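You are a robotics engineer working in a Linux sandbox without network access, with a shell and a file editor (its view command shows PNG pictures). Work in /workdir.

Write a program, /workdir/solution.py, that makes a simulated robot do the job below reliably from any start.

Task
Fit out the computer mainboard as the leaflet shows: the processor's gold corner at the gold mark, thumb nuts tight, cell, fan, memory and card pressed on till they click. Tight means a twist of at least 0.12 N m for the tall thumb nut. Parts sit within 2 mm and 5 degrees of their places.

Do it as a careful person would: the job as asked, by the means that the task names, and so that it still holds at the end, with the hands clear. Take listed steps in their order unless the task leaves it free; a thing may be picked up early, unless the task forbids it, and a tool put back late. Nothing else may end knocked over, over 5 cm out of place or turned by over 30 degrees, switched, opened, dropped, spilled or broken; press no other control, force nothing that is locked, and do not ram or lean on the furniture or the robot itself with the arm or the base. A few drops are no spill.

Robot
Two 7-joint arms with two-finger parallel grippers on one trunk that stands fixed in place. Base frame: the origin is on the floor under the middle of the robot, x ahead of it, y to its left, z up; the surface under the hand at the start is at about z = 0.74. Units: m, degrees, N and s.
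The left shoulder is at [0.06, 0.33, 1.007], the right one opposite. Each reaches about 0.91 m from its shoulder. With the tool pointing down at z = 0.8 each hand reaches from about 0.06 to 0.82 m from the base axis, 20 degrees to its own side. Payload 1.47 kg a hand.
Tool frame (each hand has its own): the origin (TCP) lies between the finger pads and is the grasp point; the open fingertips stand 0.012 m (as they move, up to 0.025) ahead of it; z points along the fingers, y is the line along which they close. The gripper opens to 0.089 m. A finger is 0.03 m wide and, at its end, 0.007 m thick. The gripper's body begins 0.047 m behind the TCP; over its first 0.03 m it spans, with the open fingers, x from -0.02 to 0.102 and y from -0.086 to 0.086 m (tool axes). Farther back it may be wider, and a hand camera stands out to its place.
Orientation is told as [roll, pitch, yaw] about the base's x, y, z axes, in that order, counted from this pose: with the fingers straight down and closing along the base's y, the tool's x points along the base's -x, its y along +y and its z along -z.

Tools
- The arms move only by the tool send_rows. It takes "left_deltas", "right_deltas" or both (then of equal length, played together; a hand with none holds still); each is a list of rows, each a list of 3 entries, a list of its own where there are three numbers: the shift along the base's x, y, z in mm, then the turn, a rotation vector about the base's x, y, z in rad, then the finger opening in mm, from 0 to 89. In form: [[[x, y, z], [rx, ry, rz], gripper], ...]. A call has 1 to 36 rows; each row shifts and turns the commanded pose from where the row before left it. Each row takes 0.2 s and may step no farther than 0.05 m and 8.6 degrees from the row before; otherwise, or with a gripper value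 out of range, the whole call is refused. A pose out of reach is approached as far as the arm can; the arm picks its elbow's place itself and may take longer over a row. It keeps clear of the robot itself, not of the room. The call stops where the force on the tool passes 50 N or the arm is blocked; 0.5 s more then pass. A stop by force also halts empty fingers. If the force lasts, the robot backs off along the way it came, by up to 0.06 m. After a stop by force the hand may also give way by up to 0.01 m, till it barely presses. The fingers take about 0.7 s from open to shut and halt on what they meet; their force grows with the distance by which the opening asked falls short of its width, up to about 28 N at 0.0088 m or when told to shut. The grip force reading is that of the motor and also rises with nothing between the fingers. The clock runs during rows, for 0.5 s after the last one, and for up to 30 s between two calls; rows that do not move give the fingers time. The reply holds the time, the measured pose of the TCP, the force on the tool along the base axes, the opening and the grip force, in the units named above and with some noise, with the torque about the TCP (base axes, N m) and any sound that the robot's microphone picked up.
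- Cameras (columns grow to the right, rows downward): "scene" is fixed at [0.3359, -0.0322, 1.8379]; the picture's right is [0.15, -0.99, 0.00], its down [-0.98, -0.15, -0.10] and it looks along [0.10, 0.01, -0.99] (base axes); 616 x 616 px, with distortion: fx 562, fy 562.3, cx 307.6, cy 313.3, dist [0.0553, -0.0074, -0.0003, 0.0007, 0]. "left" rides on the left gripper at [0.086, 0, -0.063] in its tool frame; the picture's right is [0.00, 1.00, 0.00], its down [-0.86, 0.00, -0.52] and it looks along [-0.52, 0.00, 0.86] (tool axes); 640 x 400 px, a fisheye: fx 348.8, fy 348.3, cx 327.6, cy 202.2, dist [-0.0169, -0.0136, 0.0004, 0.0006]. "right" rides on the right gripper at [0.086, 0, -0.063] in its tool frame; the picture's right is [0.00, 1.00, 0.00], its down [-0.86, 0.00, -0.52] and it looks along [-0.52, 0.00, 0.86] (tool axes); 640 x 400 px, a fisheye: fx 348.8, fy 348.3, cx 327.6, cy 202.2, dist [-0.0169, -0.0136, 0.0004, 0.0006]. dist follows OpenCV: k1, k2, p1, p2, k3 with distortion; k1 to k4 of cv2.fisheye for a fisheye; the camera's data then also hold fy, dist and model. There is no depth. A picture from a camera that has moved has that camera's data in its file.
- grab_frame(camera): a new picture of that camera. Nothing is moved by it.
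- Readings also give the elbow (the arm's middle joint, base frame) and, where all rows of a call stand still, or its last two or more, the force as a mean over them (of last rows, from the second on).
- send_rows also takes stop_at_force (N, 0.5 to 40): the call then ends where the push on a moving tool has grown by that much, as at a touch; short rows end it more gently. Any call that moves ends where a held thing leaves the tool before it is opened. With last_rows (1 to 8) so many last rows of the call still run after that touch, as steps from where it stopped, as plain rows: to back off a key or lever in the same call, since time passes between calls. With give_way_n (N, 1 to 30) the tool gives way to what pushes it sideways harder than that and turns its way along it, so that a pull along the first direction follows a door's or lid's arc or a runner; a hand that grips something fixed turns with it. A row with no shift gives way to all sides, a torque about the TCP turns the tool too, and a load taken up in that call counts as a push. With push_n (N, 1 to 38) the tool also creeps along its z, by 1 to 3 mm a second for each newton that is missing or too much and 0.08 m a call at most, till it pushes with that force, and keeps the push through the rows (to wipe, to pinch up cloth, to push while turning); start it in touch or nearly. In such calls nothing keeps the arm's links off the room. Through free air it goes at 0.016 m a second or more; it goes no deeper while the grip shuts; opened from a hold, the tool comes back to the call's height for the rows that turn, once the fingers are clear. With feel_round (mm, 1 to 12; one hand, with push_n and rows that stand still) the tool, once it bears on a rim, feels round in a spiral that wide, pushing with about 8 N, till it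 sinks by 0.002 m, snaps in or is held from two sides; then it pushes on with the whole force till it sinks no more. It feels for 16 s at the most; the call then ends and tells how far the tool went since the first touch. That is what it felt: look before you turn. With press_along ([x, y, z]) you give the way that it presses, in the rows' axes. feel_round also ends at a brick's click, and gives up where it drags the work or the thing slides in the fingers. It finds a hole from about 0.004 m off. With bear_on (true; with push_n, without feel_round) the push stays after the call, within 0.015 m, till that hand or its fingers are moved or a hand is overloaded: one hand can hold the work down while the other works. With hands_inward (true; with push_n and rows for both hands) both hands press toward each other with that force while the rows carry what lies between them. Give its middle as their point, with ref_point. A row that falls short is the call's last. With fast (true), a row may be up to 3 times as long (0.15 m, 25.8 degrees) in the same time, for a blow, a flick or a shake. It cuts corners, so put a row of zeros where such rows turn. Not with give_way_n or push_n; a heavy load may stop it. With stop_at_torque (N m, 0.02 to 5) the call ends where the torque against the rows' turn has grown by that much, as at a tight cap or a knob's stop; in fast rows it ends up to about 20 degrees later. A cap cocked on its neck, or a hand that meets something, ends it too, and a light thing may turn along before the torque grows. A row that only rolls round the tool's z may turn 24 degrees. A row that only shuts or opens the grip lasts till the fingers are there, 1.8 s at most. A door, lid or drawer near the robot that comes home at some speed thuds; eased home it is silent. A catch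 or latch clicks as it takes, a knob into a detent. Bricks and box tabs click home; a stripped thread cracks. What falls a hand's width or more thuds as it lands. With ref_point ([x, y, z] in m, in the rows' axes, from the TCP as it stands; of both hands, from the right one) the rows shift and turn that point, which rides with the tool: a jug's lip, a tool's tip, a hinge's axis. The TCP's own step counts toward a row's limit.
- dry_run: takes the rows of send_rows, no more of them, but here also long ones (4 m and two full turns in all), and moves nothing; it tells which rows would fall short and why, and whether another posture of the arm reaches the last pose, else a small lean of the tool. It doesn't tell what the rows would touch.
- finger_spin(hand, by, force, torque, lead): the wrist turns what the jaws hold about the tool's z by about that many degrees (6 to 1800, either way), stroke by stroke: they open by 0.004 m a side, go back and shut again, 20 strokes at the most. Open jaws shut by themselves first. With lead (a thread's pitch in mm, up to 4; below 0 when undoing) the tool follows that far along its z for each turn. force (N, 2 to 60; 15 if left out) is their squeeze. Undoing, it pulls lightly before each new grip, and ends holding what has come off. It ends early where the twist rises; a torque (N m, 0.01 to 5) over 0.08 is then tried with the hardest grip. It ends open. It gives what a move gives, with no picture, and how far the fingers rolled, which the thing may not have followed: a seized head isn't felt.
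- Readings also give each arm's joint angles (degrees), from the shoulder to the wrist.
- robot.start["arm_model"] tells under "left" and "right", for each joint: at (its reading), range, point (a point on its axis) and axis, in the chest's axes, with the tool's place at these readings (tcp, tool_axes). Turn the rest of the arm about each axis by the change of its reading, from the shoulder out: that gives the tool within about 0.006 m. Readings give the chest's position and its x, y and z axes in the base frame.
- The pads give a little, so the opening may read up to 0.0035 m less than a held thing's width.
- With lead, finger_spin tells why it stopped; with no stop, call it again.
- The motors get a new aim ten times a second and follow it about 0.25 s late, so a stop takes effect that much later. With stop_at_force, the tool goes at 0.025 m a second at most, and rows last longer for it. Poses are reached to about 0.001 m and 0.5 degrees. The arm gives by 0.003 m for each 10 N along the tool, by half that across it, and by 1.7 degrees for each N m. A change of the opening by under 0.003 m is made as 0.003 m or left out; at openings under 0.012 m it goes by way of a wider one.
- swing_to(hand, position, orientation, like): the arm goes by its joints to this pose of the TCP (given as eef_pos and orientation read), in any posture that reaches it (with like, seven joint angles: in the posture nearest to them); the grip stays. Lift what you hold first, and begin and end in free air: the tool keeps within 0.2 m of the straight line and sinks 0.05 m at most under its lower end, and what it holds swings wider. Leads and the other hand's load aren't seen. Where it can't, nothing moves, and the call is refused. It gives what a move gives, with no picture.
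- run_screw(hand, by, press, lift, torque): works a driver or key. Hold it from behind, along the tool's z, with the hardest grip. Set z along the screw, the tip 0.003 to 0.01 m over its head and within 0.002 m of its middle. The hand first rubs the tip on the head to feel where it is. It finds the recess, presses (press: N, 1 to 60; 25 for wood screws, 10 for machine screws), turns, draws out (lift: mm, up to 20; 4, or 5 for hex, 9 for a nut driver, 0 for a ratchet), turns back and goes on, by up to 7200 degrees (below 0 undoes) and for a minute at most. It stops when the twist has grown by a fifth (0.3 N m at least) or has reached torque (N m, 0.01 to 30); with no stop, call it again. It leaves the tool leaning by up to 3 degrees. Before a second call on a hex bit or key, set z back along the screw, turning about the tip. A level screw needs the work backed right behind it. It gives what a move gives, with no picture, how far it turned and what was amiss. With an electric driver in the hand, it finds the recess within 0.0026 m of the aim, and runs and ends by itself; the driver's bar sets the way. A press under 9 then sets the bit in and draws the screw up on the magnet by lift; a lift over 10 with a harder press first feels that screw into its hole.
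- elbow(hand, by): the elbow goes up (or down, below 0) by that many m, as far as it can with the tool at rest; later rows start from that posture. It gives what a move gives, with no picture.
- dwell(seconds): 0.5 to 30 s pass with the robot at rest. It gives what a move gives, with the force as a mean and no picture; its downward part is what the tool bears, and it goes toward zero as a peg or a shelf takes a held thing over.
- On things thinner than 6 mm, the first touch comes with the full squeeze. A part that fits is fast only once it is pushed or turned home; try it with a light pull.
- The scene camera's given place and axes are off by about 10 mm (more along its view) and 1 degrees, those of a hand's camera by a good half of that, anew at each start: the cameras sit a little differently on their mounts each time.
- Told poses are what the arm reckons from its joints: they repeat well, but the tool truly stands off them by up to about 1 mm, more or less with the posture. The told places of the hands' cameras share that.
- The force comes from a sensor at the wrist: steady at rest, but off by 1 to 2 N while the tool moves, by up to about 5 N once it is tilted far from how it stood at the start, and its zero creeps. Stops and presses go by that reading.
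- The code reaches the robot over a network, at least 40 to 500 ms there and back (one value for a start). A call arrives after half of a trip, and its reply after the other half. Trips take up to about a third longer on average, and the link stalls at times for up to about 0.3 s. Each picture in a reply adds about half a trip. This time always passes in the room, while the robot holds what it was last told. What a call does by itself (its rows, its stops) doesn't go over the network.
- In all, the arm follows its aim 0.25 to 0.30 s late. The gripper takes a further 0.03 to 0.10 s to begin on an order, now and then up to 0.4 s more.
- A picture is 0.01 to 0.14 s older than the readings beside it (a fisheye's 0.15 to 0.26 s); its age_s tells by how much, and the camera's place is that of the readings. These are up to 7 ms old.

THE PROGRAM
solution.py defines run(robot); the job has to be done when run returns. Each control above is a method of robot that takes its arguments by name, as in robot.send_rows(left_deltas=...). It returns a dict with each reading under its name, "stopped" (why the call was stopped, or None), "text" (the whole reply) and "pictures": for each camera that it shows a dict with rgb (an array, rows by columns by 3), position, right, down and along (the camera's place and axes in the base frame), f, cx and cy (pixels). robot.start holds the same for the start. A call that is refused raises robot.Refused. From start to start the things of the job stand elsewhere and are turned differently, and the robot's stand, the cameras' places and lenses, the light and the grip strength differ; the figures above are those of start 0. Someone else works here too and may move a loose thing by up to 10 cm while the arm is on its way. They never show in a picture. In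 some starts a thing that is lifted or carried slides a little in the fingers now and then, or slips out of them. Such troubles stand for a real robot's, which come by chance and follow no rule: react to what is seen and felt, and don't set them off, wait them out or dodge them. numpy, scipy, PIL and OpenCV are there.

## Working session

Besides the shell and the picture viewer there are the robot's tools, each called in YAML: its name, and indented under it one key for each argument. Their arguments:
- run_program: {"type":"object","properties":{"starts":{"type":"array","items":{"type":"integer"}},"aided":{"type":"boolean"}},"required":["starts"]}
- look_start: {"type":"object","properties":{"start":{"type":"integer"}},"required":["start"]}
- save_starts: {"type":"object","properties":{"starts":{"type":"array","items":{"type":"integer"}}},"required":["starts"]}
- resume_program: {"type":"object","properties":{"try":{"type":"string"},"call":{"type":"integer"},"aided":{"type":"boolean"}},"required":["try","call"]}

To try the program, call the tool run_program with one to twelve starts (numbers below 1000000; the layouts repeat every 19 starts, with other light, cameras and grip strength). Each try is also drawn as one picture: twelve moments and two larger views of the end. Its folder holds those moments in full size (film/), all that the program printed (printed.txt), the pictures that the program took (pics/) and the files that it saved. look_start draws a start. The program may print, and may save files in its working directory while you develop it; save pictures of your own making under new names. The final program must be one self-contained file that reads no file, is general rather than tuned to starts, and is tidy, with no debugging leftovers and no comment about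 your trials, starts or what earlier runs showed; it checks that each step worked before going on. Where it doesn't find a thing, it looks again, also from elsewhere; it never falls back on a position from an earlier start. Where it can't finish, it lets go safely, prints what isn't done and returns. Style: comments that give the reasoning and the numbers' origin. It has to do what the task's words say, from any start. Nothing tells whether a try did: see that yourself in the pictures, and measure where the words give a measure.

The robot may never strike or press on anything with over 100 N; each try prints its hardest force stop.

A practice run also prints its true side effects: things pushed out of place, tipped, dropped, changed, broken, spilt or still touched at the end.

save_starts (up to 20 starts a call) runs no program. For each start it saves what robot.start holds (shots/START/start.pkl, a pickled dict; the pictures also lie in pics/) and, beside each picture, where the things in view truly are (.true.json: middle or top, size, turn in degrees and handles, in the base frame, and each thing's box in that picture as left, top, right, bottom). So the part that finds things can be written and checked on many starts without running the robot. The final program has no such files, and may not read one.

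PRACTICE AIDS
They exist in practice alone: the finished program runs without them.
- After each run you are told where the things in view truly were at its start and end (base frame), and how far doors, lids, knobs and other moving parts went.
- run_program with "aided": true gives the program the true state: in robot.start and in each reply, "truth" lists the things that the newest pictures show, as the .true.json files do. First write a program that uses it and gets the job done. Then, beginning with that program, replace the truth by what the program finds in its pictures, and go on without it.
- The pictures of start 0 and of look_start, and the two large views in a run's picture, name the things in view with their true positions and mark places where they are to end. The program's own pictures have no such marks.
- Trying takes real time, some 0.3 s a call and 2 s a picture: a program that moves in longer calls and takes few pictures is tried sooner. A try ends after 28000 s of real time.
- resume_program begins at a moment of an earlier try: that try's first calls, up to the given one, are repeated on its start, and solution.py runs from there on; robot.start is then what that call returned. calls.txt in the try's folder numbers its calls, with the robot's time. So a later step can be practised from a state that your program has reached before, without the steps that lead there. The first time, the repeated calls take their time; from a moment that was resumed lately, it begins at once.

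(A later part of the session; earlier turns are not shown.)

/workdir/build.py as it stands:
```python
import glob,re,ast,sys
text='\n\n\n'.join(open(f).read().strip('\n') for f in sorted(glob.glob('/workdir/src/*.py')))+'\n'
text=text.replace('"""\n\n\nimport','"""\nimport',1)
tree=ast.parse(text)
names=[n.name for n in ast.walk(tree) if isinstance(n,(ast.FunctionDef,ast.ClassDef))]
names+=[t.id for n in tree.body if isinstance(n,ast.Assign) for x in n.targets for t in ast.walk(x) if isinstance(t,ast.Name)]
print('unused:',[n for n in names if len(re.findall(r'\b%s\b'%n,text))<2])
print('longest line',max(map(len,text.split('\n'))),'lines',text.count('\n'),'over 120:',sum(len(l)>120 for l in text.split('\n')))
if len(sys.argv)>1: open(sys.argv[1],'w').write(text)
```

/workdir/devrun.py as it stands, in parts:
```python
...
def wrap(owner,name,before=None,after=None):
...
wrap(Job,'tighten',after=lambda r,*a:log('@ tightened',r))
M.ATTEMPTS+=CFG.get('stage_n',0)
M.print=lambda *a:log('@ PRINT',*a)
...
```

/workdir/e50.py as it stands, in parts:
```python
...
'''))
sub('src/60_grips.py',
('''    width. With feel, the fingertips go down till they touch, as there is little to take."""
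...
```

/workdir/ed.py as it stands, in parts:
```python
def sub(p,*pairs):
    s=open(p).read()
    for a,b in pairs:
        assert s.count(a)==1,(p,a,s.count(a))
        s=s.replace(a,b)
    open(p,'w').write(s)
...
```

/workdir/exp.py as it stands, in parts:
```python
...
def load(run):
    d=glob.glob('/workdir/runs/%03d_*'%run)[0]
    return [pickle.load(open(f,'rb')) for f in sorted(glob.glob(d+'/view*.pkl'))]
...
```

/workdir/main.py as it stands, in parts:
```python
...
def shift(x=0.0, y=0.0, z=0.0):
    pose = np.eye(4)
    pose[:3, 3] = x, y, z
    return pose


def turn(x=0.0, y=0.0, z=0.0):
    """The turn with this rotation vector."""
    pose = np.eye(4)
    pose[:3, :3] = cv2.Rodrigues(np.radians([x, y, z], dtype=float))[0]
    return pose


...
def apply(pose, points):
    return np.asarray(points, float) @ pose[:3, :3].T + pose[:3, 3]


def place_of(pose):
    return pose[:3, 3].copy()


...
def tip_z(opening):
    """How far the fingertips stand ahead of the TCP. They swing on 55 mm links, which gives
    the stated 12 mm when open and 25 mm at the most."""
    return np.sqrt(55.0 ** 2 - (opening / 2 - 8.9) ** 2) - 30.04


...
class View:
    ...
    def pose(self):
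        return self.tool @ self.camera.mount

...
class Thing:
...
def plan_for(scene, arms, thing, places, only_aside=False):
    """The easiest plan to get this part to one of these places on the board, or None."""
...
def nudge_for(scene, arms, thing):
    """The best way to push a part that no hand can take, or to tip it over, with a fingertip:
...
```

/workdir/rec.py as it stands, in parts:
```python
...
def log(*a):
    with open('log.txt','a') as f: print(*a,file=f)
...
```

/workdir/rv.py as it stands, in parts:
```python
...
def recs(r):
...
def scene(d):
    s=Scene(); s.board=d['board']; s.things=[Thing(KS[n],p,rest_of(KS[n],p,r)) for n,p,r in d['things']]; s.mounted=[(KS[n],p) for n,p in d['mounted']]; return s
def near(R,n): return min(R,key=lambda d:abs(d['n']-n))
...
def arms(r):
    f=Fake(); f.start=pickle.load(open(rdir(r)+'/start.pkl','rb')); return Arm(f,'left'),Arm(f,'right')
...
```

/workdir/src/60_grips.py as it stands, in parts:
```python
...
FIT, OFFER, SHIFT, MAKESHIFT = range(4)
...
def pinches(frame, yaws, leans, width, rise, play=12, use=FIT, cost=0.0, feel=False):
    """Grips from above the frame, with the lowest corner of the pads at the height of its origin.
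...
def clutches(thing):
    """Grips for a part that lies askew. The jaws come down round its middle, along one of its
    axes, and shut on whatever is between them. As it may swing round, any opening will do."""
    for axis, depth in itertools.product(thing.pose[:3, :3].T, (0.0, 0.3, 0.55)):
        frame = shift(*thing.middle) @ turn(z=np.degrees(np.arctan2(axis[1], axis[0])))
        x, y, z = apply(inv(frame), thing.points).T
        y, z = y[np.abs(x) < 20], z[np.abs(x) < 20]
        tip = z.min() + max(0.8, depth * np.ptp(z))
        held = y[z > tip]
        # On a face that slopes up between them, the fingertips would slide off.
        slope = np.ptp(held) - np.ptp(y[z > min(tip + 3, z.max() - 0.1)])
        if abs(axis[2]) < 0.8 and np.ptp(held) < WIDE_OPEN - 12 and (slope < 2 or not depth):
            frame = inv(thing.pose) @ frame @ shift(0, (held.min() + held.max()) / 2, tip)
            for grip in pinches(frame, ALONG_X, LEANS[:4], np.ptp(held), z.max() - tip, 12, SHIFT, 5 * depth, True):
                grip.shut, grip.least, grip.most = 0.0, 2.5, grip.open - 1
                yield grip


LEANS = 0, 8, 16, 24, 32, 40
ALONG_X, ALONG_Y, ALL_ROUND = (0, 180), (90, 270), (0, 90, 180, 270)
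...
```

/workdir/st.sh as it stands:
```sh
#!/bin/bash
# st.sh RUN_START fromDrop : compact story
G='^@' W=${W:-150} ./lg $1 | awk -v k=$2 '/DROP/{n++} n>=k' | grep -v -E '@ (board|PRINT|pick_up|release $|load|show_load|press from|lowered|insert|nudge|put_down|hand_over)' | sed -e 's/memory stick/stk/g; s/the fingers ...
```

View /workdir/v/rv.png

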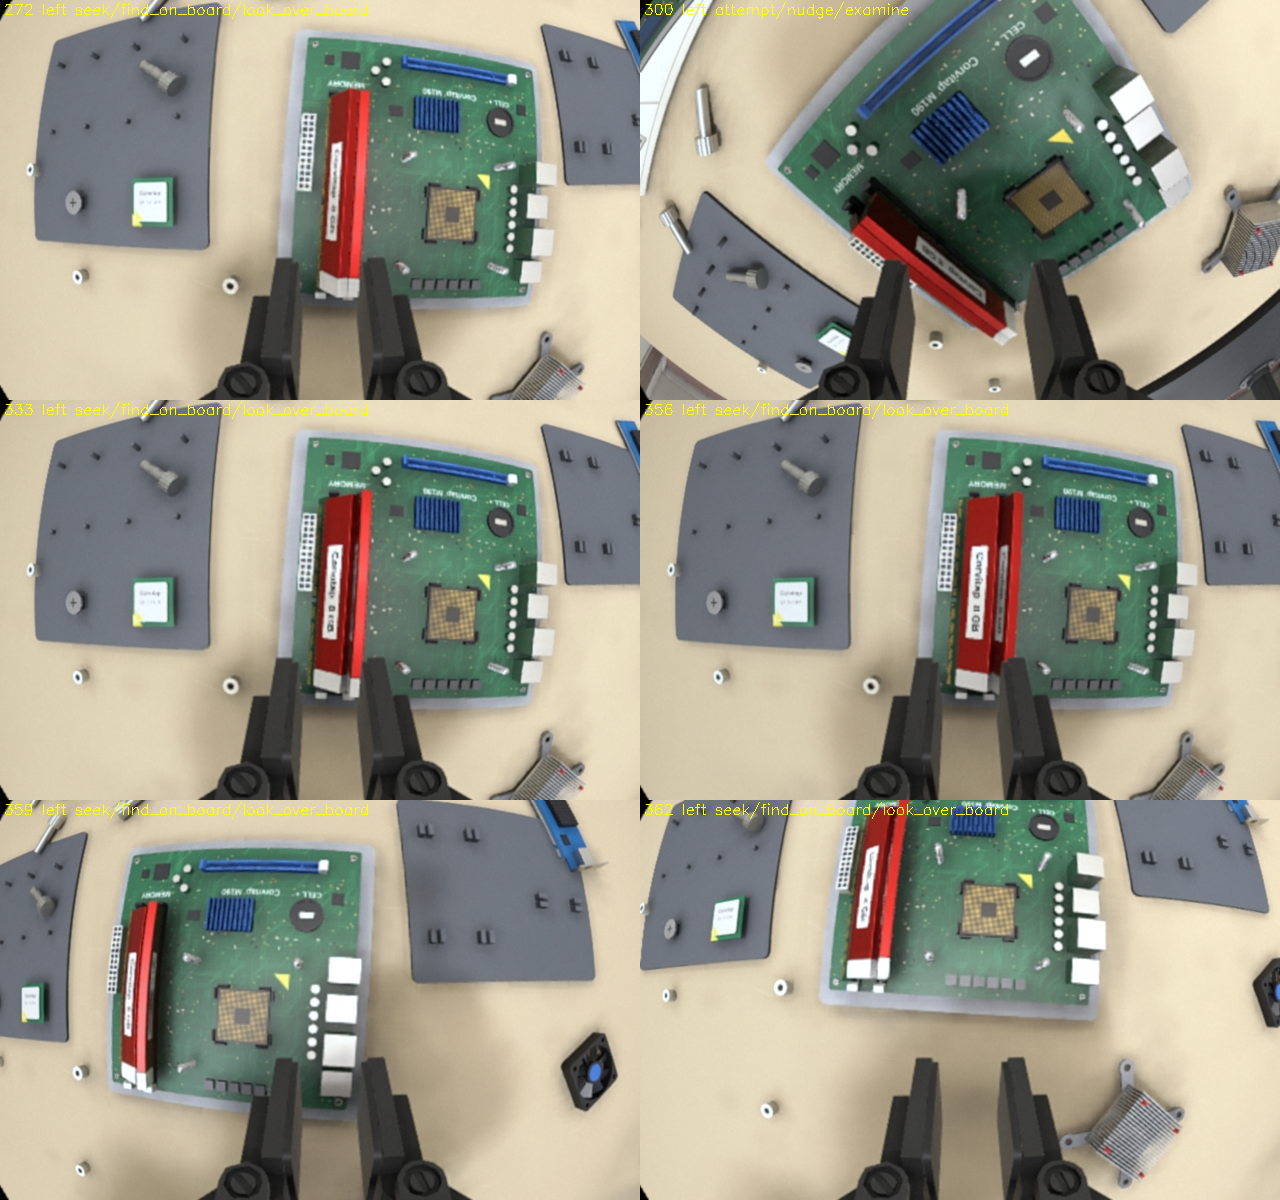

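```bash
cd /workdir && cat > e51.py <<'EOF'
from ed import sub
sub('src/60_grips.py',
('''    """Grips for a part that lies askew. The jaws come down round its middle, along one of its
    axes, and shut on whatever is between them. As it may swing round, any opening will do."""
    for axis, depth in itertools.product(thing.pose[:3, :3].T, (0.0, 0.3, 0.55)):
        frame = shift(*thing.middle) @ turn(z=np.degrees(np.arctan2(axis[1], axis[0])))
        x, y, z = apply(inv(frame), thing.points).T
''','''    """Grips for a part that lies askew. The jaws come down along one of its axes, round its middle
    or an end, and shut on whatever is between them. As it may swing round, any opening will do."""
    points = thing.points
    for axis, aside, depth in itertools.product(thing.pose[:3, :3].T, (0, -0.42, 0.42), (0, 0.3, 0.55, 0.78)):
        length = np.ptp(points @ axis)
        if abs(axis[2]) > 0.8 or (aside and length < 70):
            continue
        frame = shift(*thing.middle + aside * length * axis) @ turn(z=np.degrees(np.arctan2(axis[1], axis[0])))
        x, y, z = apply(inv(frame), points).T
'''),
('''        if abs(axis[2]) < 0.8 and np.ptp(held) < WIDE_OPEN - 12 and (slope < 2 or not depth):
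''','''        if np.ptp(held) < WIDE_OPEN - 12 and (slope < 2 or not depth) and (depth < 0.7 or z.max() - tip > 4):
'''),
('''            for grip in pinches(frame, ALONG_X, LEANS[:4], np.ptp(held), z.max() - tip, 12, SHIFT, 5 * depth, True):
''','''            cost = 5 * (depth + abs(aside))
            for grip in pinches(frame, ALONG_X, LEANS[:4], np.ptp(held), z.max() - tip, 12, SHIFT, cost, True):
'''))
EOF
python3 e51.py; cat > k47.py <<'EOF'
from rv import *
r=sys.argv[1]; R=recs(r); A=arms(r); A[0].partner,A[1].partner=A[1],A[0]
for n in sys.argv[2:]:
  for dy in (0,25,-25,45):
    d=near(R,int(n)); s=scene(d); b,p,k=pickle.load(open('/tmp/f_%s_%s.pkl'%(r,n),'rb'))
    t=Thing(STICK,b@shift(0,dy)@inv(b)@p,STICK.propped[k]); s.things.append(t)
    t0=time.time(); pl=plan_for(s,A,t,np.array([shift(73,21.4,1)]))
    print(n,dy,'%.0fs'%(time.time()-t0),pl and (pl.arm.name,pl.cost,pl.grip.width,pl.grip.rise,place_of(pl.grip.pose)))
    if not pl:
        a,o,f,l=nudge_for(s,A,t); print('   nudge',a.name,o,place_of(inv(b)@f@shift(z=tip_z(o))),place_of(inv(b)@l)-place_of(inv(b)@f),'%.0fs'%(time.time()-t0))
EOF
python3 k47.py 34_5 291 333
```

```text
291 0 1s None
   nudge left 0 [ 73.25 -59.65  35.7 ] [-0.82 11.97 -0.  ] 2s
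291 25 3s ('left', np.float64(32.62890975321906), np.float64(17.804140491386846), np.float64(30.88917056386772), array([ 4.37, 62.87, 29.15]))
291 -25 3s ('left', np.float64(32.87890975321906), np.float64(17.804140491386846), np.float64(30.89330413378509), array([  4.37, -62.85,  29.15]))
291 45 3s ('left', np.float64(31.351131975441284), np.float64(17.804140491386846), np.float64(30.88917056386772), array([ 4.38, 55.87, 29.15]))
333 0 0s None
   nudge right 88.0 [ 17.3  100.75  14.86] [  2.17 -31.93   0.  ] 1s
333 25 2s ('left', np.float64(32.93446530877462), np.float64(26.295618688804467), np.float64(26.076584129176307), array([10.18, 67.84, 28.61]))
333 -25 3s ('left', np.float64(36.68446530877462), np.float64(26.29561868880444), np.float64(26.070734216022355), array([ 10.18, -67.88,  28.61]))
333 45 2s ('left', np.float64(31.351131975441284), np.float64(26.295618688804467), np.float64(26.076584129176307), array([10.18, 55.84, 28.6 ]))
```

```bash
cd /workdir && sed -i "s/^M.ATTEMPTS+=CFG.get('stage_n',0)/M.ATTEMPTS=CFG.get('attempts',30)+CFG.get('stage_n',0)/" devrun.py && cat >> devrun.py <<'EOF'
wrap(Job,'has_slid',after=lambda r,*a:log('@ SLID') if r else None)
EOF
cat > inject.json <<'EOF'
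{"p":{"*":0.7,"spacer":0},"board":0.6,"skip":1,"seed":5,"attempts":12,"order":[[["memory stick",2],["card",1]],[["spacer",4],["heat sink",1],["fan",1]]]}
EOF
cp wrapper.py solution.py; cat wrapper.py; python3 build.py /tmp/x.py
```

```text
import sys; sys.path.insert(0,'/workdir')
from devrun import run
unused: []
longest line 120 lines 2266 over 120: 0
```

run_program:
  starts: [0,1,2,3,4,5,6,7]
  aided: true

```text
start 0: the program ran to its end; ended at 789 s after 380 calls; force stops 0; side effects: none; picture: runs/037_start0/film.png
truly, at the start (base frame, m): computer mainboard middle [0.629, 0.021, 0.761], turned -88.0 degrees; processor middle [0.56, 0.205, 0.753], turned -90.0 degrees; finned heat sink middle [0.524, -0.182, 0.759], turned 176.0 degrees; nylon spacer middle [0.718, 0.228, 0.75], turned -31.0 degrees; nylon spacer middle [0.618, 0.328, 0.75], turned 126.0 degrees; nylon spacer middle [0.388, 0.355, 0.746], turned 30.0 degrees; nylon spacer middle [0.423, 0.043, 0.746], turned 33.0 degrees; coin cell middle [0.56, 0.29, 0.753], turned -90.0 degrees; tall thumb nut middle [0.711, 0.417, 0.747], turned -5.0 degrees; tall thumb nut middle [0.666, 0.306, 0.752], turned -138.0 degrees; tall thumb nut middle [0.664, 0.257, 0.752], turned -75.0 degrees; tall thumb nut middle [0.77, 0.211, 0.747], turned -8.0 degrees; square fan middle [0.394, -0.282, 0.747], turned 132.0 degrees; memory stick middle [0.679, -0.189, 0.761], turned -83.0 degrees; memory stick middle [0.684, -0.231, 0.761], turned -83.0 degrees; network card middle [0.636, -0.314, 0.752], turned -105.0 degrees
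truly, at the end (base frame, m): computer mainboard middle [0.629, 0.021, 0.761], turned -88.0 degrees; processor middle [0.56, 0.205, 0.753], turned -90.0 degrees; finned heat sink middle [0.524, -0.182, 0.759], turned 176.0 degrees; nylon spacer middle [0.718, 0.228, 0.75], turned -31.0 degrees; nylon spacer middle [0.618, 0.328, 0.75], turned 126.0 degrees; nylon spacer middle [0.388, 0.355, 0.746], turned 30.0 degrees; nylon spacer middle [0.423, 0.043, 0.746], turned 33.0 degrees; coin cell middle [0.56, 0.29, 0.753], turned -90.0 degrees; tall thumb nut middle [0.711, 0.417, 0.747], turned -5.0 degrees; tall thumb nut middle [0.666, 0.306, 0.752], turned -138.0 degrees; tall thumb nut middle [0.664, 0.257, 0.752], turned -75.0 degrees; tall thumb nut middle [0.77, 0.211, 0.747], turned -8.0 degrees; square fan middle [0.394, -0.282, 0.747], turned 132.0 degrees; memory stick middle [0.653, -0.03, 0.774], turned -88.0 degrees; memory stick middle [0.654, -0.051, 0.774], turned -88.0 degrees; network card middle [0.557, 0.048, 0.789], turned -88.0 degrees

start 1: the program ran to its end; ended at 591 s after 319 calls; force stops 0; side effects: none; picture: runs/037_start1/film.png
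truly, at the start (base frame, m): computer mainboard middle [0.618, -0.035, 0.761], turned -90.0 degrees; processor middle [0.56, 0.155, 0.753], turned -90.0 degrees; finned heat sink middle [0.431, -0.222, 0.759], turned 128.0 degrees; nylon spacer middle [0.453, 0.045, 0.746], turned -147.0 degrees; nylon spacer middle [0.478, 0.338, 0.746], turned -2.0 degrees; nylon spacer middle [0.773, 0.194, 0.746], turned -116.0 degrees; nylon spacer middle [0.468, 0.218, 0.746], turned -69.0 degrees; coin cell middle [0.56, 0.24, 0.753], turned -90.0 degrees; tall thumb nut middle [0.67, 0.281, 0.752], turned 67.0 degrees; tall thumb nut middle [0.706, 0.185, 0.752], turned -69.0 degrees; tall thumb nut middle [0.739, 0.154, 0.75], turned 8.0 degrees; tall thumb nut middle [0.755, 0.077, 0.748], turned -136.0 degrees; square fan middle [0.499, -0.342, 0.747], turned -21.0 degrees; memory stick middle [0.69, -0.194, 0.761], turned -89.0 degrees; memory stick middle [0.69, -0.236, 0.761], turned -89.0 degrees; network card middle [0.645, -0.441, 0.748], turned 170.0 degrees
truly, at the end (base frame, m): computer mainboard middle [0.618, -0.035, 0.761], turned -90.0 degrees; processor middle [0.56, 0.155, 0.753], turned -90.0 degrees; finned heat sink middle [0.65, -0.017, 0.783], turned -90.0 degrees; nylon spacer middle [0.613, -0.054, 0.762], turned 116.0 degrees; nylon spacer middle [0.688, 0.021, 0.762], turned -47.0 degrees; nylon spacer middle [0.613, 0.021, 0.762], turned -81.0 degrees; coin cell middle [0.56, 0.24, 0.753], turned -90.0 degrees; tall thumb nut middle [0.67, 0.281, 0.752], turned 67.0 degrees; tall thumb nut middle [0.706, 0.185, 0.752], turned -69.0 degrees; tall thumb nut middle [0.739, 0.154, 0.75], turned 8.0 degrees; tall thumb nut middle [0.755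, 0.077, 0.748], turned -136.0 degrees; square fan middle [0.65, -0.017, 0.806], turned 90.0 degrees; memory stick middle [0.69, -0.194, 0.761], turned -89.0 degrees; memory stick middle [0.69, -0.236, 0.761], turned -89.0 degrees; network card middle [0.645, -0.441, 0.748], turned 170.0 degrees; peg rest middle [0.628, 0.21, 0.748], turned -90.0 degrees

start 2: the program ran to its end; ended at 1532 s after 592 calls; force stops 0; side effects: none; picture: runs/037_start2/film.png
truly, at the start (base frame, m): computer mainboard middle [0.683, 0.025, 0.761], turned -96.0 degrees; processor middle [0.61, 0.205, 0.753], turned -90.0 degrees; finned heat sink middle [0.492, -0.107, 0.759], turned -65.0 degrees; nylon spacer middle [0.537, 0.298, 0.746], turned 118.0 degrees; nylon spacer middle [0.707, 0.18, 0.75], turned -42.0 degrees; nylon spacer middle [0.512, 0.179, 0.746], turned 74.0 degrees; nylon spacer middle [0.496, 0.04, 0.746], turned -16.0 degrees; coin cell middle [0.61, 0.29, 0.753], turned -90.0 degrees; tall thumb nut middle [0.719, 0.353, 0.752], turned -178.0 degrees; tall thumb nut middle [0.723, 0.276, 0.752], turned 45.0 degrees; tall thumb nut middle [0.86, 0.257, 0.747], turned -80.0 degrees; tall thumb nut middle [0.751, 0.174, 0.752], turned -19.0 degrees; square fan middle [0.595, -0.421, 0.747], turned 11.0 degrees; memory stick middle [0.739, -0.134, 0.761], turned -92.0 degrees; memory stick middle [0.738, -0.176, 0.761], turned -92.0 degrees; network card middle [0.725, -0.344, 0.75], turned 20.0 degrees
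truly, at the end (base frame, m): computer mainboard middle [0.683, 0.025, 0.761], turned -96.0 degrees; processor middle [0.61, 0.205, 0.753], turned -90.0 degrees; finned heat sink middle [0.491, -0.107, 0.759], turned -64.0 degrees; nylon spacer middle [0.537, 0.298, 0.746], turned 118.0 degrees; nylon spacer middle [0.707, 0.18, 0.75], turned -42.0 degrees; nylon spacer middle [0.512, 0.179, 0.746], turned 74.0 degrees; nylon spacer middle [0.496, 0.04, 0.746], turned -16.0 degrees; coin cell middle [0.61, 0.29, 0.753], turned -90.0 degrees; tall thumb nut middle [0.719, 0.353, 0.752], turned -178.0 degrees; tall thumb nut middle [0.723, 0.276, 0.752], turned 45.0 degrees; tall thumb nut middle [0.86, 0.257, 0.747], turned -80.0 degrees; tall thumb nut middle [0.751, 0.174, 0.752], turned -19.0 degrees; square fan middle [0.595, -0.421, 0.747], turned 11.0 degrees; memory stick middle [0.699, -0.031, 0.774], turned -96.0 degrees; memory stick middle [0.685, -0.04, 0.773], turned -96.0 degrees; network card middle [0.561, -0.06, 0.749], turned -79.0 degrees

start 3: the program ran to its end; ended at 548 s after 322 calls; force stops 0; side effects: none; picture: runs/037_start3/film.png
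truly, at the start (base frame, m): computer mainboard middle [0.637, 0.009, 0.761], turned -92.0 degrees; processor middle [0.56, 0.205, 0.753], turned -90.0 degrees; finned heat sink middle [0.452, -0.088, 0.759], turned -1.0 degrees; nylon spacer middle [0.437, 0.091, 0.746], turned -61.0 degrees; nylon spacer middle [0.552, 0.389, 0.746], turned -154.0 degrees; nylon spacer middle [0.629, 0.452, 0.746], turned -28.0 degrees; nylon spacer middle [0.449, 0.347, 0.746], turned -154.0 degrees; coin cell middle [0.56, 0.29, 0.753], turned -90.0 degrees; tall thumb nut middle [0.735, 0.396, 0.747], turned -118.0 degrees; tall thumb nut middle [0.794, 0.264, 0.747], turned -84.0 degrees; tall thumb nut middle [0.76, 0.195, 0.747], turned 57.0 degrees; tall thumb nut middle [0.706, 0.156, 0.75], turned -155.0 degrees; square fan middle [0.403, -0.222, 0.747], turned 63.0 degrees; memory stick middle [0.642, -0.188, 0.761], turned -80.0 degrees; memory stick middle [0.649, -0.229, 0.761], turned -80.0 degrees; network card middle [0.632, -0.369, 0.751], turned -35.0 degrees
truly, at the end (base frame, m): computer mainboard middle [0.637, 0.009, 0.761], turned -92.0 degrees; processor middle [0.56, 0.205, 0.753], turned -90.0 degrees; finned heat sink middle [0.67, 0.026, 0.783], turned 88.0 degrees; nylon spacer middle [0.63, -0.009, 0.762], turned 154.0 degrees; nylon spacer middle [0.706, -0.013, 0.762], turned -27.0 degrees; nylon spacer middle [0.633, 0.065, 0.762], turned 59.0 degrees; coin cell middle [0.56, 0.29, 0.753], turned -90.0 degrees; tall thumb nut middle [0.735, 0.396, 0.747], turned -118.0 degrees; tall thumb nut middle [0.794, 0.264, 0.747], turned -84.0 degrees; tall thumb nut middle [0.76, 0.195, 0.747], turned 57.0 degrees; tall thumb nut middle [0.706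, 0.156, 0.75], turned -155.0 degrees; square fan middle [0.67, 0.026, 0.806], turned -92.0 degrees; memory stick middle [0.642, -0.188, 0.761], turned -80.0 degrees; memory stick middle [0.649, -0.229, 0.761], turned -80.0 degrees; network card middle [0.632, -0.369, 0.751], turned -35.0 degrees; peg rest middle [0.628, 0.26, 0.748], turned -90.0 degrees

start 4: the program ran to its end; ended at 711 s after 378 calls; force stops 0; side effects: none; picture: runs/037_start4/film.png
truly, at the start (base frame, m): computer mainboard middle [0.618, 0.015, 0.761], turned -90.0 degrees; processor middle [0.525, 0.223, 0.753], turned -66.0 degrees; finned heat sink middle [0.503, -0.2, 0.759], turned -153.0 degrees; nylon spacer middle [0.756, -0.002, 0.746], turned -3.0 degrees; nylon spacer middle [0.633, 0.376, 0.75], turned -153.0 degrees; nylon spacer middle [0.649, 0.311, 0.75], turned 45.0 degrees; nylon spacer middle [0.474, 0.103, 0.746], turned -14.0 degrees; coin cell middle [0.489, 0.3, 0.753], turned -66.0 degrees; tall thumb nut middle [0.759, 0.37, 0.747], turned 37.0 degrees; tall thumb nut middle [0.797, 0.248, 0.748], turned 53.0 degrees; tall thumb nut middle [0.682, 0.322, 0.749], turned 145.0 degrees; tall thumb nut middle [0.673, 0.265, 0.752], turned -118.0 degrees; square fan middle [0.402, -0.313, 0.747], turned -34.0 degrees; memory stick middle [0.679, -0.155, 0.761], turned -96.0 degrees; memory stick middle [0.674, -0.197, 0.761], turned -96.0 degrees; network card middle [0.69, -0.301, 0.752], turned -110.0 degrees
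truly, at the end (base frame, m): computer mainboard middle [0.618, 0.015, 0.761], turned -90.0 degrees; processor middle [0.525, 0.223, 0.753], turned -66.0 degrees; finned heat sink middle [0.503, -0.2, 0.759], turned -153.0 degrees; nylon spacer middle [0.756, -0.002, 0.746], turned -3.0 degrees; nylon spacer middle [0.633, 0.376, 0.75], turned -153.0 degrees; nylon spacer middle [0.649, 0.311, 0.75], turned 45.0 degrees; nylon spacer middle [0.474, 0.103, 0.746], turned -14.0 degrees; coin cell middle [0.489, 0.3, 0.753], turned -66.0 degrees; tall thumb nut middle [0.759, 0.37, 0.747], turned 37.0 degrees; tall thumb nut middle [0.797, 0.248, 0.748], turned 53.0 degrees; tall thumb nut middle [0.682, 0.322, 0.749], turned 145.0 degrees; tall thumb nut middle [0.673, 0.265, 0.752], turned -118.0 degrees; square fan middle [0.402, -0.313, 0.747], turned -34.0 degrees; memory stick middle [0.64, -0.039, 0.774], turned -90.0 degrees; memory stick middle [0.64, -0.058, 0.774], turned -90.0 degrees; network card middle [0.547, 0.045, 0.789], turned -90.0 degrees

start 5: the program ran to its end; ended at 614 s after 344 calls; force stops 0; side effects: none; picture: runs/037_start5/film.png
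truly, at the start (base frame, m): computer mainboard middle [0.583, 0.095, 0.761], turned 86.0 degrees; processor middle [0.56, 0.305, 0.753], turned -90.0 degrees; finned heat sink middle [0.38, -0.037, 0.759], turned -39.0 degrees; nylon spacer middle [0.497, 0.242, 0.746], turned 135.0 degrees; nylon spacer middle [0.592, 0.455, 0.75], turned -160.0 degrees; nylon spacer middle [0.494, 0.392, 0.746], turned -54.0 degrees; nylon spacer middle [0.396, 0.262, 0.746], turned 52.0 degrees; coin cell middle [0.56, 0.39, 0.753], turned -90.0 degrees; tall thumb nut middle [0.821, 0.373, 0.747], turned 72.0 degrees; tall thumb nut middle [0.743, 0.324, 0.749], turned 149.0 degrees; tall thumb nut middle [0.663, 0.306, 0.752], turned 54.0 degrees; tall thumb nut middle [0.753, 0.202, 0.748], turned -47.0 degrees; square fan middle [0.494, -0.227, 0.747], turned -58.0 degrees; memory stick middle [0.656, -0.062, 0.761], turned -89.0 degrees; memory stick middle [0.657, -0.104, 0.761], turned -89.0 degrees; network card middle [0.738, -0.22, 0.751], turned 16.0 degrees
truly, at the end (base frame, m): computer mainboard middle [0.583, 0.095, 0.761], turned 86.0 degrees; processor middle [0.56, 0.305, 0.753], turned -90.0 degrees; finned heat sink middle [0.551, 0.08, 0.783], turned -94.0 degrees; nylon spacer middle [0.585, 0.04, 0.762], turned 55.0 degrees; nylon spacer middle [0.516, 0.12, 0.762], turned 111.0 degrees; nylon spacer middle [0.51, 0.045, 0.762], turned 154.0 degrees; nylon spacer middle [0.59, 0.115, 0.762], turned 63.0 degrees; coin cell middle [0.56, 0.39, 0.753], turned -90.0 degrees; tall thumb nut middle [0.821, 0.373, 0.747], turned 72.0 degrees; tall thumb nut middle [0.743, 0.324, 0.749], turned 146.0 degrees; tall thumb nut middle [0.663, 0.306, 0.752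], turned 54.0 degrees; tall thumb nut middle [0.753, 0.202, 0.748], turned -47.0 degrees; square fan middle [0.551, 0.08, 0.806], turned 176.0 degrees; memory stick middle [0.656, -0.062, 0.761], turned -89.0 degrees; memory stick middle [0.657, -0.104, 0.761], turned -89.0 degrees; network card middle [0.738, -0.22, 0.751], turned 16.0 degrees

start 6: the program ran to its end; ended at 1302 s after 572 calls; force stops 0; side effects: none; picture: runs/037_start6/film.png
truly, at the start (base frame, m): computer mainboard middle [0.602, 0.101, 0.761], turned -91.0 degrees; processor middle [0.56, 0.305, 0.753], turned -90.0 degrees; finned heat sink middle [0.447, -0.115, 0.759], turned 37.0 degrees; nylon spacer middle [0.737, 0.145, 0.746], turned 132.0 degrees; nylon spacer middle [0.467, 0.198, 0.746], turned 7.0 degrees; nylon spacer middle [0.762, 0.405, 0.746], turned -24.0 degrees; nylon spacer middle [0.749, 0.079, 0.746], turned -25.0 degrees; coin cell middle [0.56, 0.39, 0.753], turned -90.0 degrees; tall thumb nut middle [0.707, 0.525, 0.747], turned 3.0 degrees; tall thumb nut middle [0.705, 0.446, 0.752], turned -89.0 degrees; tall thumb nut middle [0.658, 0.323, 0.752], turned -73.0 degrees; tall thumb nut middle [0.718, 0.306, 0.751], turned 2.0 degrees; square fan middle [0.572, -0.317, 0.747], turned -42.0 degrees; memory stick middle [0.648, -0.079, 0.761], turned -91.0 degrees; memory stick middle [0.647, -0.121, 0.761], turned -91.0 degrees; network card middle [0.664, -0.214, 0.752], turned -91.0 degrees
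truly, at the end (base frame, m): computer mainboard middle [0.602, 0.1, 0.761], turned -91.0 degrees; processor middle [0.56, 0.305, 0.753], turned -90.0 degrees; finned heat sink middle [0.447, -0.115, 0.759], turned 37.0 degrees; nylon spacer middle [0.737, 0.145, 0.746], turned 132.0 degrees; nylon spacer middle [0.467, 0.198, 0.746], turned 7.0 degrees; nylon spacer middle [0.762, 0.405, 0.746], turned -24.0 degrees; nylon spacer middle [0.749, 0.079, 0.746], turned -25.0 degrees; coin cell middle [0.56, 0.39, 0.753], turned -90.0 degrees; tall thumb nut middle [0.707, 0.525, 0.747], turned 3.0 degrees; tall thumb nut middle [0.705, 0.446, 0.752], turned -89.0 degrees; tall thumb nut middle [0.658, 0.323, 0.752], turned -73.0 degrees; tall thumb nut middle [0.718, 0.306, 0.751], turned 2.0 degrees; square fan middle [0.572, -0.317, 0.747], turned -42.0 degrees; memory stick middle [0.62, 0.029, 0.77], turned -89.0 degrees; memory stick middle [0.623, 0.047, 0.774], turned -90.0 degrees; network card middle [0.531, 0.131, 0.789], turned -90.0 degrees

start 7: the program ran to its end; ended at 572 s after 323 calls; force stops 0; side effects: none; picture: runs/037_start7/film.png
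truly, at the start (base frame, m): computer mainboard middle [0.638, 0.003, 0.761], turned -84.0 degrees; processor middle [0.61, 0.205, 0.753], turned -90.0 degrees; finned heat sink middle [0.531, -0.218, 0.759], turned -87.0 degrees; nylon spacer middle [0.483, 0.157, 0.746], turned 26.0 degrees; nylon spacer middle [0.692, 0.333, 0.75], turned -157.0 degrees; nylon spacer middle [0.505, 0.261, 0.746], turned -119.0 degrees; nylon spacer middle [0.464, -0.042, 0.746], turned 53.0 degrees; coin cell middle [0.61, 0.29, 0.753], turned -90.0 degrees; tall thumb nut middle [0.594, 0.393, 0.747], turned 115.0 degrees; tall thumb nut middle [0.782, 0.267, 0.749], turned 127.0 degrees; tall thumb nut middle [0.731, 0.203, 0.752], turned -92.0 degrees; tall thumb nut middle [0.779, 0.163, 0.749], turned 164.0 degrees; square fan middle [0.408, -0.23, 0.747], turned 51.0 degrees; memory stick middle [0.733, -0.155, 0.761], turned -90.0 degrees; memory stick middle [0.733, -0.197, 0.761], turned -90.0 degrees; network card middle [0.758, -0.288, 0.752], turned -97.0 degrees
truly, at the end (base frame, m): computer mainboard middle [0.638, 0.003, 0.761], turned -84.0 degrees; processor middle [0.61, 0.205, 0.753], turned -90.0 degrees; finned heat sink middle [0.669, 0.024, 0.783], turned -84.0 degrees; nylon spacer middle [0.634, -0.017, 0.762], turned 163.0 degrees; nylon spacer middle [0.709, -0.01, 0.762], turned 157.0 degrees; coin cell middle [0.61, 0.29, 0.753], turned -90.0 degrees; tall thumb nut middle [0.594, 0.393, 0.747], turned 115.0 degrees; tall thumb nut middle [0.782, 0.267, 0.749], turned 118.0 degrees; tall thumb nut middle [0.731, 0.203, 0.752], turned -92.0 degrees; tall thumb nut middle [0.779, 0.163, 0.749], turned 147.0 degrees; square fan middle [0.669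, 0.024, 0.806], turned -174.0 degrees; memory stick middle [0.733, -0.155, 0.761], turned -90.0 degrees; memory stick middle [0.733, -0.197, 0.761], turned -90.0 degrees; network card middle [0.758, -0.288, 0.752], turned -97.0 degrees; peg rest middle [0.678, 0.26, 0.748], turned -90.0 degrees
```

```bash
cd /workdir; ./st.sh 37_2 1 1 90 | cut -c1-140
```

```text
DROP stk at [75.3 -79.3 63.5]
the stk SLIPPED
seek stk [556.2 -37.7 836.1]
note True stk [569.7 -113.2 743.4] yaw -77.4 tilt 90.0 0.59 ev 148 rest 9B TRUE-mid [0.4 0.4 -0.4] tilt 90 yaw 162.0
find_on_board stk True 56s
PLAN stk [737.8 -175. 762.2] right g0(F w7 c0.0) cost 0.1 to [73. 21.4 1.] 0s
examine stk [737.8 -176.3 743.2] yaw -91.2 tilt 1.4 0.59 ev 77 rest 0 TRUE-mid [-0. -0.3 1.1] tilt 2 yaw -92.0 moved [0.3 -1.7 -2.3] 
hold True 6.7 of 6.8 [0.1 0. -0.]
the stk SLIPPED
seek stk [738.2 -176.8 805.6]
note True stk [736.6 -175.6 743.9] yaw -91.2 tilt 2.9 0.52 ev 65 rest 1 TRUE-mid [-0.6 -0.5 0.4] tilt 3 yaw -92.0
PLAN stk [577.6 -98.4 743.4] right g168(O w34 c0.0) > g8(F w7 c1.3) cost 4.1 to [54. 21.4 1.] 0s
examine stk [570.3 -112.7 743.2] yaw -9.5 tilt 90.0 0.53 ev 183 rest 9B TRUE-mid [-0.1 -0.1 -0.2] tilt 90 yaw 162.0 moved [0.5 0.5 -0
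hold True 34.0 of 33.5 [0.1 0. -0.6]
hold True 6.7 of 6.8 [-1.1 0. 0.1]
release [70.1 -280.3 64.] yaw 5.9 tilt 45.6
pressed True [54.1 21.6 0.8] yaw 0.1 tilt 0.2
release [54.1 21.6 0.8] yaw 0.1 tilt 0.2
DONE stk
PLAN stk [736.6 -176.5 760.6] right g44(F w7 c0.5) cost 5.8 to [73. 21.4 1.] 0s
examine stk [736.6 -175.8 743.7] yaw -91.1 tilt 2.8 0.60 ev 175 rest 1 TRUE-mid [-0.6 -0.4 0.6] tilt 3 yaw -92.0 moved [0.1 -0.1 -0.2
hold True 6.7 of 6.8 [-0.3 0. -0.9]
DROP stk at [67.5 9.7 63.3]
the stk SLIPPED
seek stk [685.1 -42.4 836.9]
find_on_board stk False 94s
note True stk [741.4 -114. 738.8] yaw -91.0 tilt 26.7 0.39 ev 19 rest 6 TRUE-mid [-42.5 75.5 20.3] tilt 0 yaw -96.0
PLAN stk [741.5 -106.5 753.7] right CLUTCH(M w15 c3.6) STAGE cost 36.9 to [64.6 -297.8 -16.] 3s
the stk is not where it was
seek stk [741.5 -106.5 753.7]
note True stk [635.2 -38.5 758.1] yaw -96.4 tilt 16.2 0.44 ev 22 rest 12B TRUE-mid [49.1 -6.1 -1.2] tilt 13 yaw -96.0
find_on_board stk True 38s
PLAN stk [635.9 -33.9 774.2] left CLUTCH(M w14 c2.9) STAGE cost 31.9 to [61.8 -298.8 -15.6] 3s
examine stk [668. -42.4 757.5] yaw -96.0 tilt 17.1 0.62 ev 59 rest 7B TRUE-mid [16.1 -2.5 -0.6] tilt 13 yaw -96.0 moved [33. -3.6 -0.
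the stk OTHERWISE
PLAN stk [668.9 -37.5 773.6] left CLUTCH(M w12 c4.4) STAGE cost 33.4 to [62. -298.9 -15.3] 4s
examine stk [684.9 -43.8 757.9] yaw -95.9 tilt 16.1 0.67 ev 111 rest 12B TRUE-mid [-0.4 -0.9 -1.] tilt 13 yaw -96.0 moved [16.5 -1.6 
the stk OTHERWISE
PLAN stk [685.4 -39.1 774.] left CLUTCH(M w10 c6.2) STAGE cost 39.2 to [61.7 -298.6 -16.4] 4s
examine stk [686. -32.4 797.4] yaw 84.1 tilt 163.8 0.73 ev 161 rest 10B TRUE-mid [-0.5 -3. -8.3] tilt 13 yaw -96.0 moved [0.2 2.1 7.2
the stk OTHERWISE
PLAN NUDGE stk [686. -32.4 797.4] yaw 84.1 tilt 163.8 0.73 ev 161 rest 10B TRUE-mid [-0.5 -3. -8.3] tilt 13 yaw -96.0 2s
seek stk [685.5 -37. 781.3]
find_on_board stk False 33s
note True stk [821.4 -173.6 744.2] yaw -1.2 tilt 32.9 0.59 ev 29 rest 6 TRUE-mid [-113.4 141.4 15.7] tilt 0 yaw -96.0
find stk True 17s
PLAN NUDGE stk [821.4 -173.6 744.2] yaw -1.2 tilt 32.9 0.59 ev 29 rest 6 TRUE-mid [-113.4 141.4 15.7] tilt 0 yaw -96.0 3s
examine stk [823. -161.7 744.5] yaw 179.0 tilt 35.4 0.51 ev 28 rest 5 TRUE-mid [-114.3 130.8 15.9] tilt 0 yaw -96.0 moved [0.9 10.6 -
PLAN NUDGE stk [823. -161.7 744.5] yaw 179.0 tilt 35.4 0.51 ev 28 rest 5 TRUE-mid [-114.3 130.8 15.9] tilt 0 yaw -96.0 4s
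seek stk [813.3 -161.8 758.1]
note True stk [821.1 -207.7 740.2] yaw 178.9 tilt 6.4 0.48 ev 39 rest 1 TRUE-mid [-120.3 176.8 17.1] tilt 0 yaw -96.0
PLAN NUDGE stk [821.1 -207.7 740.2] yaw 178.9 tilt 6.4 0.48 ev 39 rest 1 TRUE-mid [-120.3 176.8 17.1] tilt 0 yaw -96.0 6s
examine stk [822.4 -208.2 740.] yaw 179.1 tilt 9.9 0.43 ev 39 rest 1 TRUE-mid [-120.5 177.3 17.5] tilt 0 yaw -96.0 moved [0.2 -0.5 -0
PLAN stk [819.5 -208.3 756.5] right g30(F w7 c1.3) STAGE cost 34.1 to [57.1 -298.6 -16.6] 3s
the stk is not where it was
seek stk [819.5 -208.3 756.5]
find stk False 21s
note True stk [630.4 -37.9 758.1] yaw -96.6 tilt 16.2 0.47 ev 29 rest 12B TRUE-mid [54.2 -6.7 -1.2] tilt 13 yaw -96.0
find_on_board stk True 107s
PLAN stk [630.8 -33.3 774.2] left CLUTCH(M w14 c2.1) STAGE cost 31.4 to [61.8 -298.5 -15.9] 110s
the stk is not where it was
seek stk [630.8 -33.3 774.2]
find_on_board stk False 37s
note True stk [654.8 -194.4 744.2] yaw -0.7 tilt 15.0 0.39 ev 14 rest 6 TRUE-mid [34.3 155.6 12.6] tilt 13 yaw -96.0
PLAN stk [650.7 -195.6 760.4] right CLUTCH(M w13 c0.0) STAGE cost 29.3 to [55.4 -294.6 -11.6] 4s
the stk is not where it was
GIVEUP stk the stk could not be fitted
PLAN card [725.9 -343.8 749.7] right g20(O w19 c0.0) > g10(F w9 c0.0) cost 0.6 to [-22. -78. 0.7] 0s
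examine card [722.2 -313. 743.8] yaw 19.6 tilt 91.6 0.86 ev 260 rest 0 TRUE-mid [-0.4 -1. 0.1] tilt 92 yaw 19.0 moved [-0.5 -1.2 0.1] 1s
hold True 19.2 of 19.4 [0.3 0. -0.3]
DROP card at [160.7 -69.6 75.]
the card SLIPPED
seek card [532.4 -102.1 842.1]
find card False 3s
note True card [555.8 -82.6 754.2] yaw -76.8 tilt 88.9 0.68 ev 35 rest 5B TRUE-mid [-1.1 -1.3 2.1] tilt 89 yaw -77.0
PLAN card [584.1 -66.7 749.9] right g104(O w52 c0.0) > g0(F w9 c0.0) cost 7.3 to [-22. -78. 0.7] 0s
examine card [554.9 -82.5 759.2] yaw -76.5 tilt 88.6 0.93 ev 235 rest 5B TRUE-mid [-0. -1.7 -3.8] tilt 89 yaw -77.0 moved [-1.1 0.4 5.9] 1s
hold True 52.1 of 52.4 [0.2 0. 0.]
the card SLIPPED
seek card [582.7 -66.3 775.]
find_on_board card False 9s
find card False 3s
note True card [536.1 -71.3 779.7] yaw -82.2 tilt 45.9 0.50 ev 24 rest 5B TRUE-mid [-5.1 0. -48.7] tilt 77 yaw -84.0
PLAN card [562.1 -61. 796.7] left CLUTCH(M w41 c0.0) STAGE cost 9.0 to [70. -323.4 -13.6] 3s
the card is not where it was
seek card [562.1 -61. 796.7]
note True card [522.3 -73.5 755.5] yaw -83.8 tilt 87.4 0.45 ev 13 rest 5B TRUE-mid [4.5 1.1 -2.5] tilt 77 yaw -84.0
find_on_board card True 5s
PLAN card [552.5 -62.1 750.5] left g108(M w52 c1.3) STAGE cost 13.3 to [87.9 -295.3 -5.9] 3s
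examine card [525.6 -71.7 750.6] yaw -84.1 tilt 76.7 0.83 ev 189 rest 5B TRUE-mid [0.6 -0.1 -3.7] tilt 77 yaw -84.0 moved [3.9 1.1 1.2] 1s
```

```bash
cd /workdir && ./st.sh 37_6 1 1 80 | cut -c1-140
```

```text
DROP stk at [62.9 -7.9 51.1]
the stk SLIPPED
seek stk [631. 50.3 823.9]
note True stk [602.1 40.6 756.9] yaw -91.3 tilt 32.7 0.65 ev 196 rest 11B TRUE-mid [-0.8 0.4 -1.] tilt 38 yaw -92.0
find_on_board stk True 42s
PLAN stk [647.3 -61.9 749.1] left CLUTCH(M w33 c0.0) STAGE cost 16.9 to [98.9 -201.4 -1.2] 18s
examine stk [647.6 -77.3 754.5] yaw 88.0 tilt 109.1 0.74 ev 287 rest 3 TRUE-mid [-0.7 -0.5 0.] tilt 110 yaw 89.0 moved [0.4 0.4 -0.1]
hold True 6.9 of 32.9 [-1.3 -0. 2.8]
release [99. -201.5 -0.4] yaw -179.0 tilt 110.3
seek stk [399.9 19.9 750.2]
note True stk [401.8 19.9 744.1] yaw -90.4 tilt 11.4 0.48 ev 46 rest 5 TRUE-mid [-2.9 3.4 -3.5] tilt 180 yaw 89.0
PLAN stk [401.9 16.6 760.5] left CLUTCH(M w12 c0.0) STAGE cost 25.0 to [79.8 -201.5 -15.9] 6s
examine stk [399. 20.8 735.3] yaw -90.4 tilt 0.8 0.46 ev 87 rest 1 TRUE-mid [-0.1 -0.5 5.] tilt 180 yaw 89.0 moved [-2.8 3.9 -8.5] 14
the stk OTHERWISE
PLAN stk [399.1 20.5 752.] left g44(F w7 c0.5) cost 1.2 to [54. 21.4 1.] 3s
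examine stk [399. 20.6 736.3] yaw -90.4 tilt 0.6 0.49 ev 156 rest 1 TRUE-mid [-0.2 -0.6 4.] tilt 180 yaw 89.0 moved [0.1 0. 1.] 16s
hold False 1.3 of 6.8 
NOHOLD stk
seek stk [399.2 20.6 753.]
note True stk [401. 18.5 744.2] yaw -90.4 tilt 10.6 0.46 ev 40 rest 5 TRUE-mid [-2. 3.6 -3.6] tilt 180 yaw 89.0
PLAN stk [401. 15.4 760.6] left CLUTCH(M w11 c0.0) STAGE cost 25.2 to [80.1 -201.4 -16.2] 7s
examine stk [398.9 19.3 773.4] yaw 89.6 tilt 179.9 0.41 ev 61 rest 4 TRUE-mid [0.1 -0.4 0.4] tilt 180 yaw 89.0 moved [-2.1 3.9 -4.] 6
the stk OTHERWISE
PLAN stk [601.8 31.6 771.] left CLUTCH(M w16 c3.6) STAGE cost 27.6 to [-25.6 -241.9 -15.6] 5s
examine stk [601.8 40.8 756.9] yaw -91.8 tilt 33.4 0.61 ev 251 rest 11B TRUE-mid [-0.7 0.4 -0.9] tilt 38 yaw -92.0 moved [-0.1 0. -0.
hold True 6.9 of 16.2 [-2.7 0. 0.4]
release [-25.1 -241.6 -15.1] yaw -1.2 tilt 32.4
seek stk [360.2 119.5 755.5]
note True stk [362. 109.4 743.6] yaw -135.0 tilt 90.0 0.53 ev 75 rest 3 TRUE-mid [0.7 -0.2 -0.6] tilt 90 yaw -166.0
PLAN stk [362.3 126.2 743.6] right g168(O w34 c0.0) > g8(F w7 c1.3) cost 3.8 to [54. 21.4 1.] 2s
examine stk [362.3 109.1 743.1] yaw 27.9 tilt 90.0 0.56 ev 170 rest 3 TRUE-mid [0.4 0.1 -0.1] tilt 90 yaw -166.0 moved [0.3 -0.3 -0.4
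hold True 34.0 of 33.5 [-0.4 0. 0.]
hold True 6.9 of 6.8 [-0.7 0. -0.2]
release [117.4 -205.3 63.8] yaw 0.3 tilt 45.5
pressed True [54.1 21.8 0.4] yaw 0.1 tilt 0.4
release [54.1 21.8 0.4] yaw 0.1 tilt 0.4
DONE stk
PLAN NUDGE stk [398.9 19.3 773.4] yaw 89.6 tilt 179.9 0.41 ev 61 rest 4 TRUE-mid [0.1 -0.4 0.4] tilt 180 yaw 89.0 2s
seek stk [398.9 19.4 756.6]
note True stk [398.7 56.9 743.2] yaw 38.0 tilt 90.0 0.50 ev 65 rest 2 TRUE-mid [0.3 -1.2 -0.2] tilt 90 yaw -60.0
PLAN stk [398.7 40.2 743.2] left g108(O w34 c0.0) > g50(F w7 c1.2) cost 10.4 to [73. 21.4 1.] 1s
examine stk [399. 56.7 743.2] yaw 170.2 tilt 90.0 0.52 ev 145 rest 2 TRUE-mid [0. -1. -0.2] tilt 90 yaw -60.0 moved [0.3 -0.2 0.] 9s
hold True 34.0 of 33.5 [-0.4 -0. -0.2]
hold True 6.9 of 6.8 [-0.3 0. 0.2]
release [85.6 -203.7 62.3] yaw 0.5 tilt 45.2
DROP stk at [74.3 15.8 61.3]
the stk SLIPPED
seek stk [617.4 27.2 834.6]
note True stk [618.6 24.9 761.2] yaw -89.6 tilt 9.2 0.65 ev 145 rest 7B TRUE-mid [-0.5 0.7 0.3] tilt 16 yaw -91.0
find_on_board stk True 147s
PLAN stk [619.5 22.3 777.7] left g44(F w7 c0.5) cost 7.3 to [73. 21.4 1.] 0s
examine stk [618.3 27.2 761.7] yaw -90.6 tilt 14.9 0.62 ev 199 rest 7B TRUE-mid [-0.4 -0.1 0.1] tilt 16 yaw -91.0 moved [-0. 0.7 0.1]
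hold True 6.9 of 6.8 [-0.2 0. -0.3]
the stk SLIPPED
seek stk [620. 22.9 822.8]
note True stk [621.9 19.1 758.] yaw -88.9 tilt 41.1 0.66 ev 91 rest 12B TRUE-mid [-0.3 -2.1 -0.7] tilt 42 yaw -90.0
find_on_board stk True 49s
PLAN NUDGE stk [621.9 19.1 758.] yaw -88.9 tilt 41.1 0.66 ev 91 rest 12B TRUE-mid [-0.3 -2.1 -0.7] tilt 42 yaw -90.0 1s
examine stk [621.9 18.7 758.5] yaw -89.3 tilt 42.5 0.60 ev 168 rest 12B TRUE-mid [-0.2 -2.1 -0.8] tilt 42 yaw -90.0 moved [-0.1 -0.1 
PLAN NUDGE stk [621.9 18.7 758.5] yaw -89.3 tilt 42.5 0.60 ev 168 rest 12B TRUE-mid [-0.2 -2.1 -0.8] tilt 42 yaw -90.0 1s
seek stk [622.2 30.1 770.8]
note True stk [619.9 20. 758.4] yaw -88.4 tilt 41.8 0.64 ev 93 rest 12B TRUE-mid [-0.3 -2.2 -0.9] tilt 45 yaw -89.0
find_on_board stk True 49s
PLAN NUDGE stk [619.9 20. 758.4] yaw -88.4 tilt 41.8 0.64 ev 93 rest 12B TRUE-mid [-0.3 -2.2 -0.9] tilt 45 yaw -89.0 1s
examine stk [619.5 19.2 759.3] yaw -88.0 tilt 42.7 0.54 ev 133 rest 12B TRUE-mid [-0.1 -1.6 -1.6] tilt 45 yaw -89.0 moved [-0.2 -0.6 
PLAN NUDGE stk [619.5 19.2 759.3] yaw -88.0 tilt 42.7 0.54 ev 133 rest 12B TRUE-mid [-0.1 -1.6 -1.6] tilt 45 yaw -89.0 1s
seek stk [620.1 30.6 771.6]
note True stk [620.2 19.8 758.3] yaw -88.7 tilt 42.9 0.63 ev 88 rest 12B TRUE-mid [-0.5 -2.2 -0.5] tilt 45 yaw -89.0
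find_on_board stk True 102s
PLAN NUDGE stk [620.2 19.8 758.3] yaw -88.7 tilt 42.9 0.63 ev 88 rest 12B TRUE-mid [-0.5 -2.2 -0.5] tilt 45 yaw -89.0 1s
examine stk [619.7 19.7 759.1] yaw -88.3 tilt 41.1 0.56 ev 145 rest 12B TRUE-mid [-0.3 -1.7 -1.7] tilt 45 yaw -89.0 moved [-0.3 -0.4 
PLAN NUDGE stk [619.7 19.7 759.1] yaw -88.3 tilt 41.1 0.56 ev 145 rest 12B TRUE-mid [-0.3 -1.7 -1.7] tilt 45 yaw -89.0 1s
seek stk [620.3 30.7 771.7]
note True stk [618.6 19.1 760.2] yaw -88.1 tilt 44.9 0.61 ev 106 rest 9B TRUE-mid [0.5 -1.9 -2.1] tilt 45 yaw -89.0
find_on_board stk True 46s
PLAN NUDGE stk [618.6 19.1 760.2] yaw -88.1 tilt 44.9 0.61 ev 106 rest 9B TRUE-mid [0.5 -1.9 -2.1] tilt 45 yaw -89.0 1s
examine stk [619.6 18.4 761.] yaw -87.8 tilt 49.4 0.62 ev 192 rest 12B TRUE-mid [-0.2 -2.1 -1.9] tilt 45 yaw -89.0 moved [0.7 0.3 -0.
PLAN NUDGE stk [619.6 18.4 761.] yaw -87.8 tilt 49.4 0.62 ev 192 rest 12B TRUE-mid [-0.2 -2.1 -1.9] tilt 45 yaw -89.0 1s
seek stk [620.2 31.1 771.9]
note True stk [619.3 19.5 758.8] yaw -88.8 tilt 42.9 0.63 ev 89 rest 9B TRUE-mid [0.1 -1.9 -1.1] tilt 45 yaw -89.0
```

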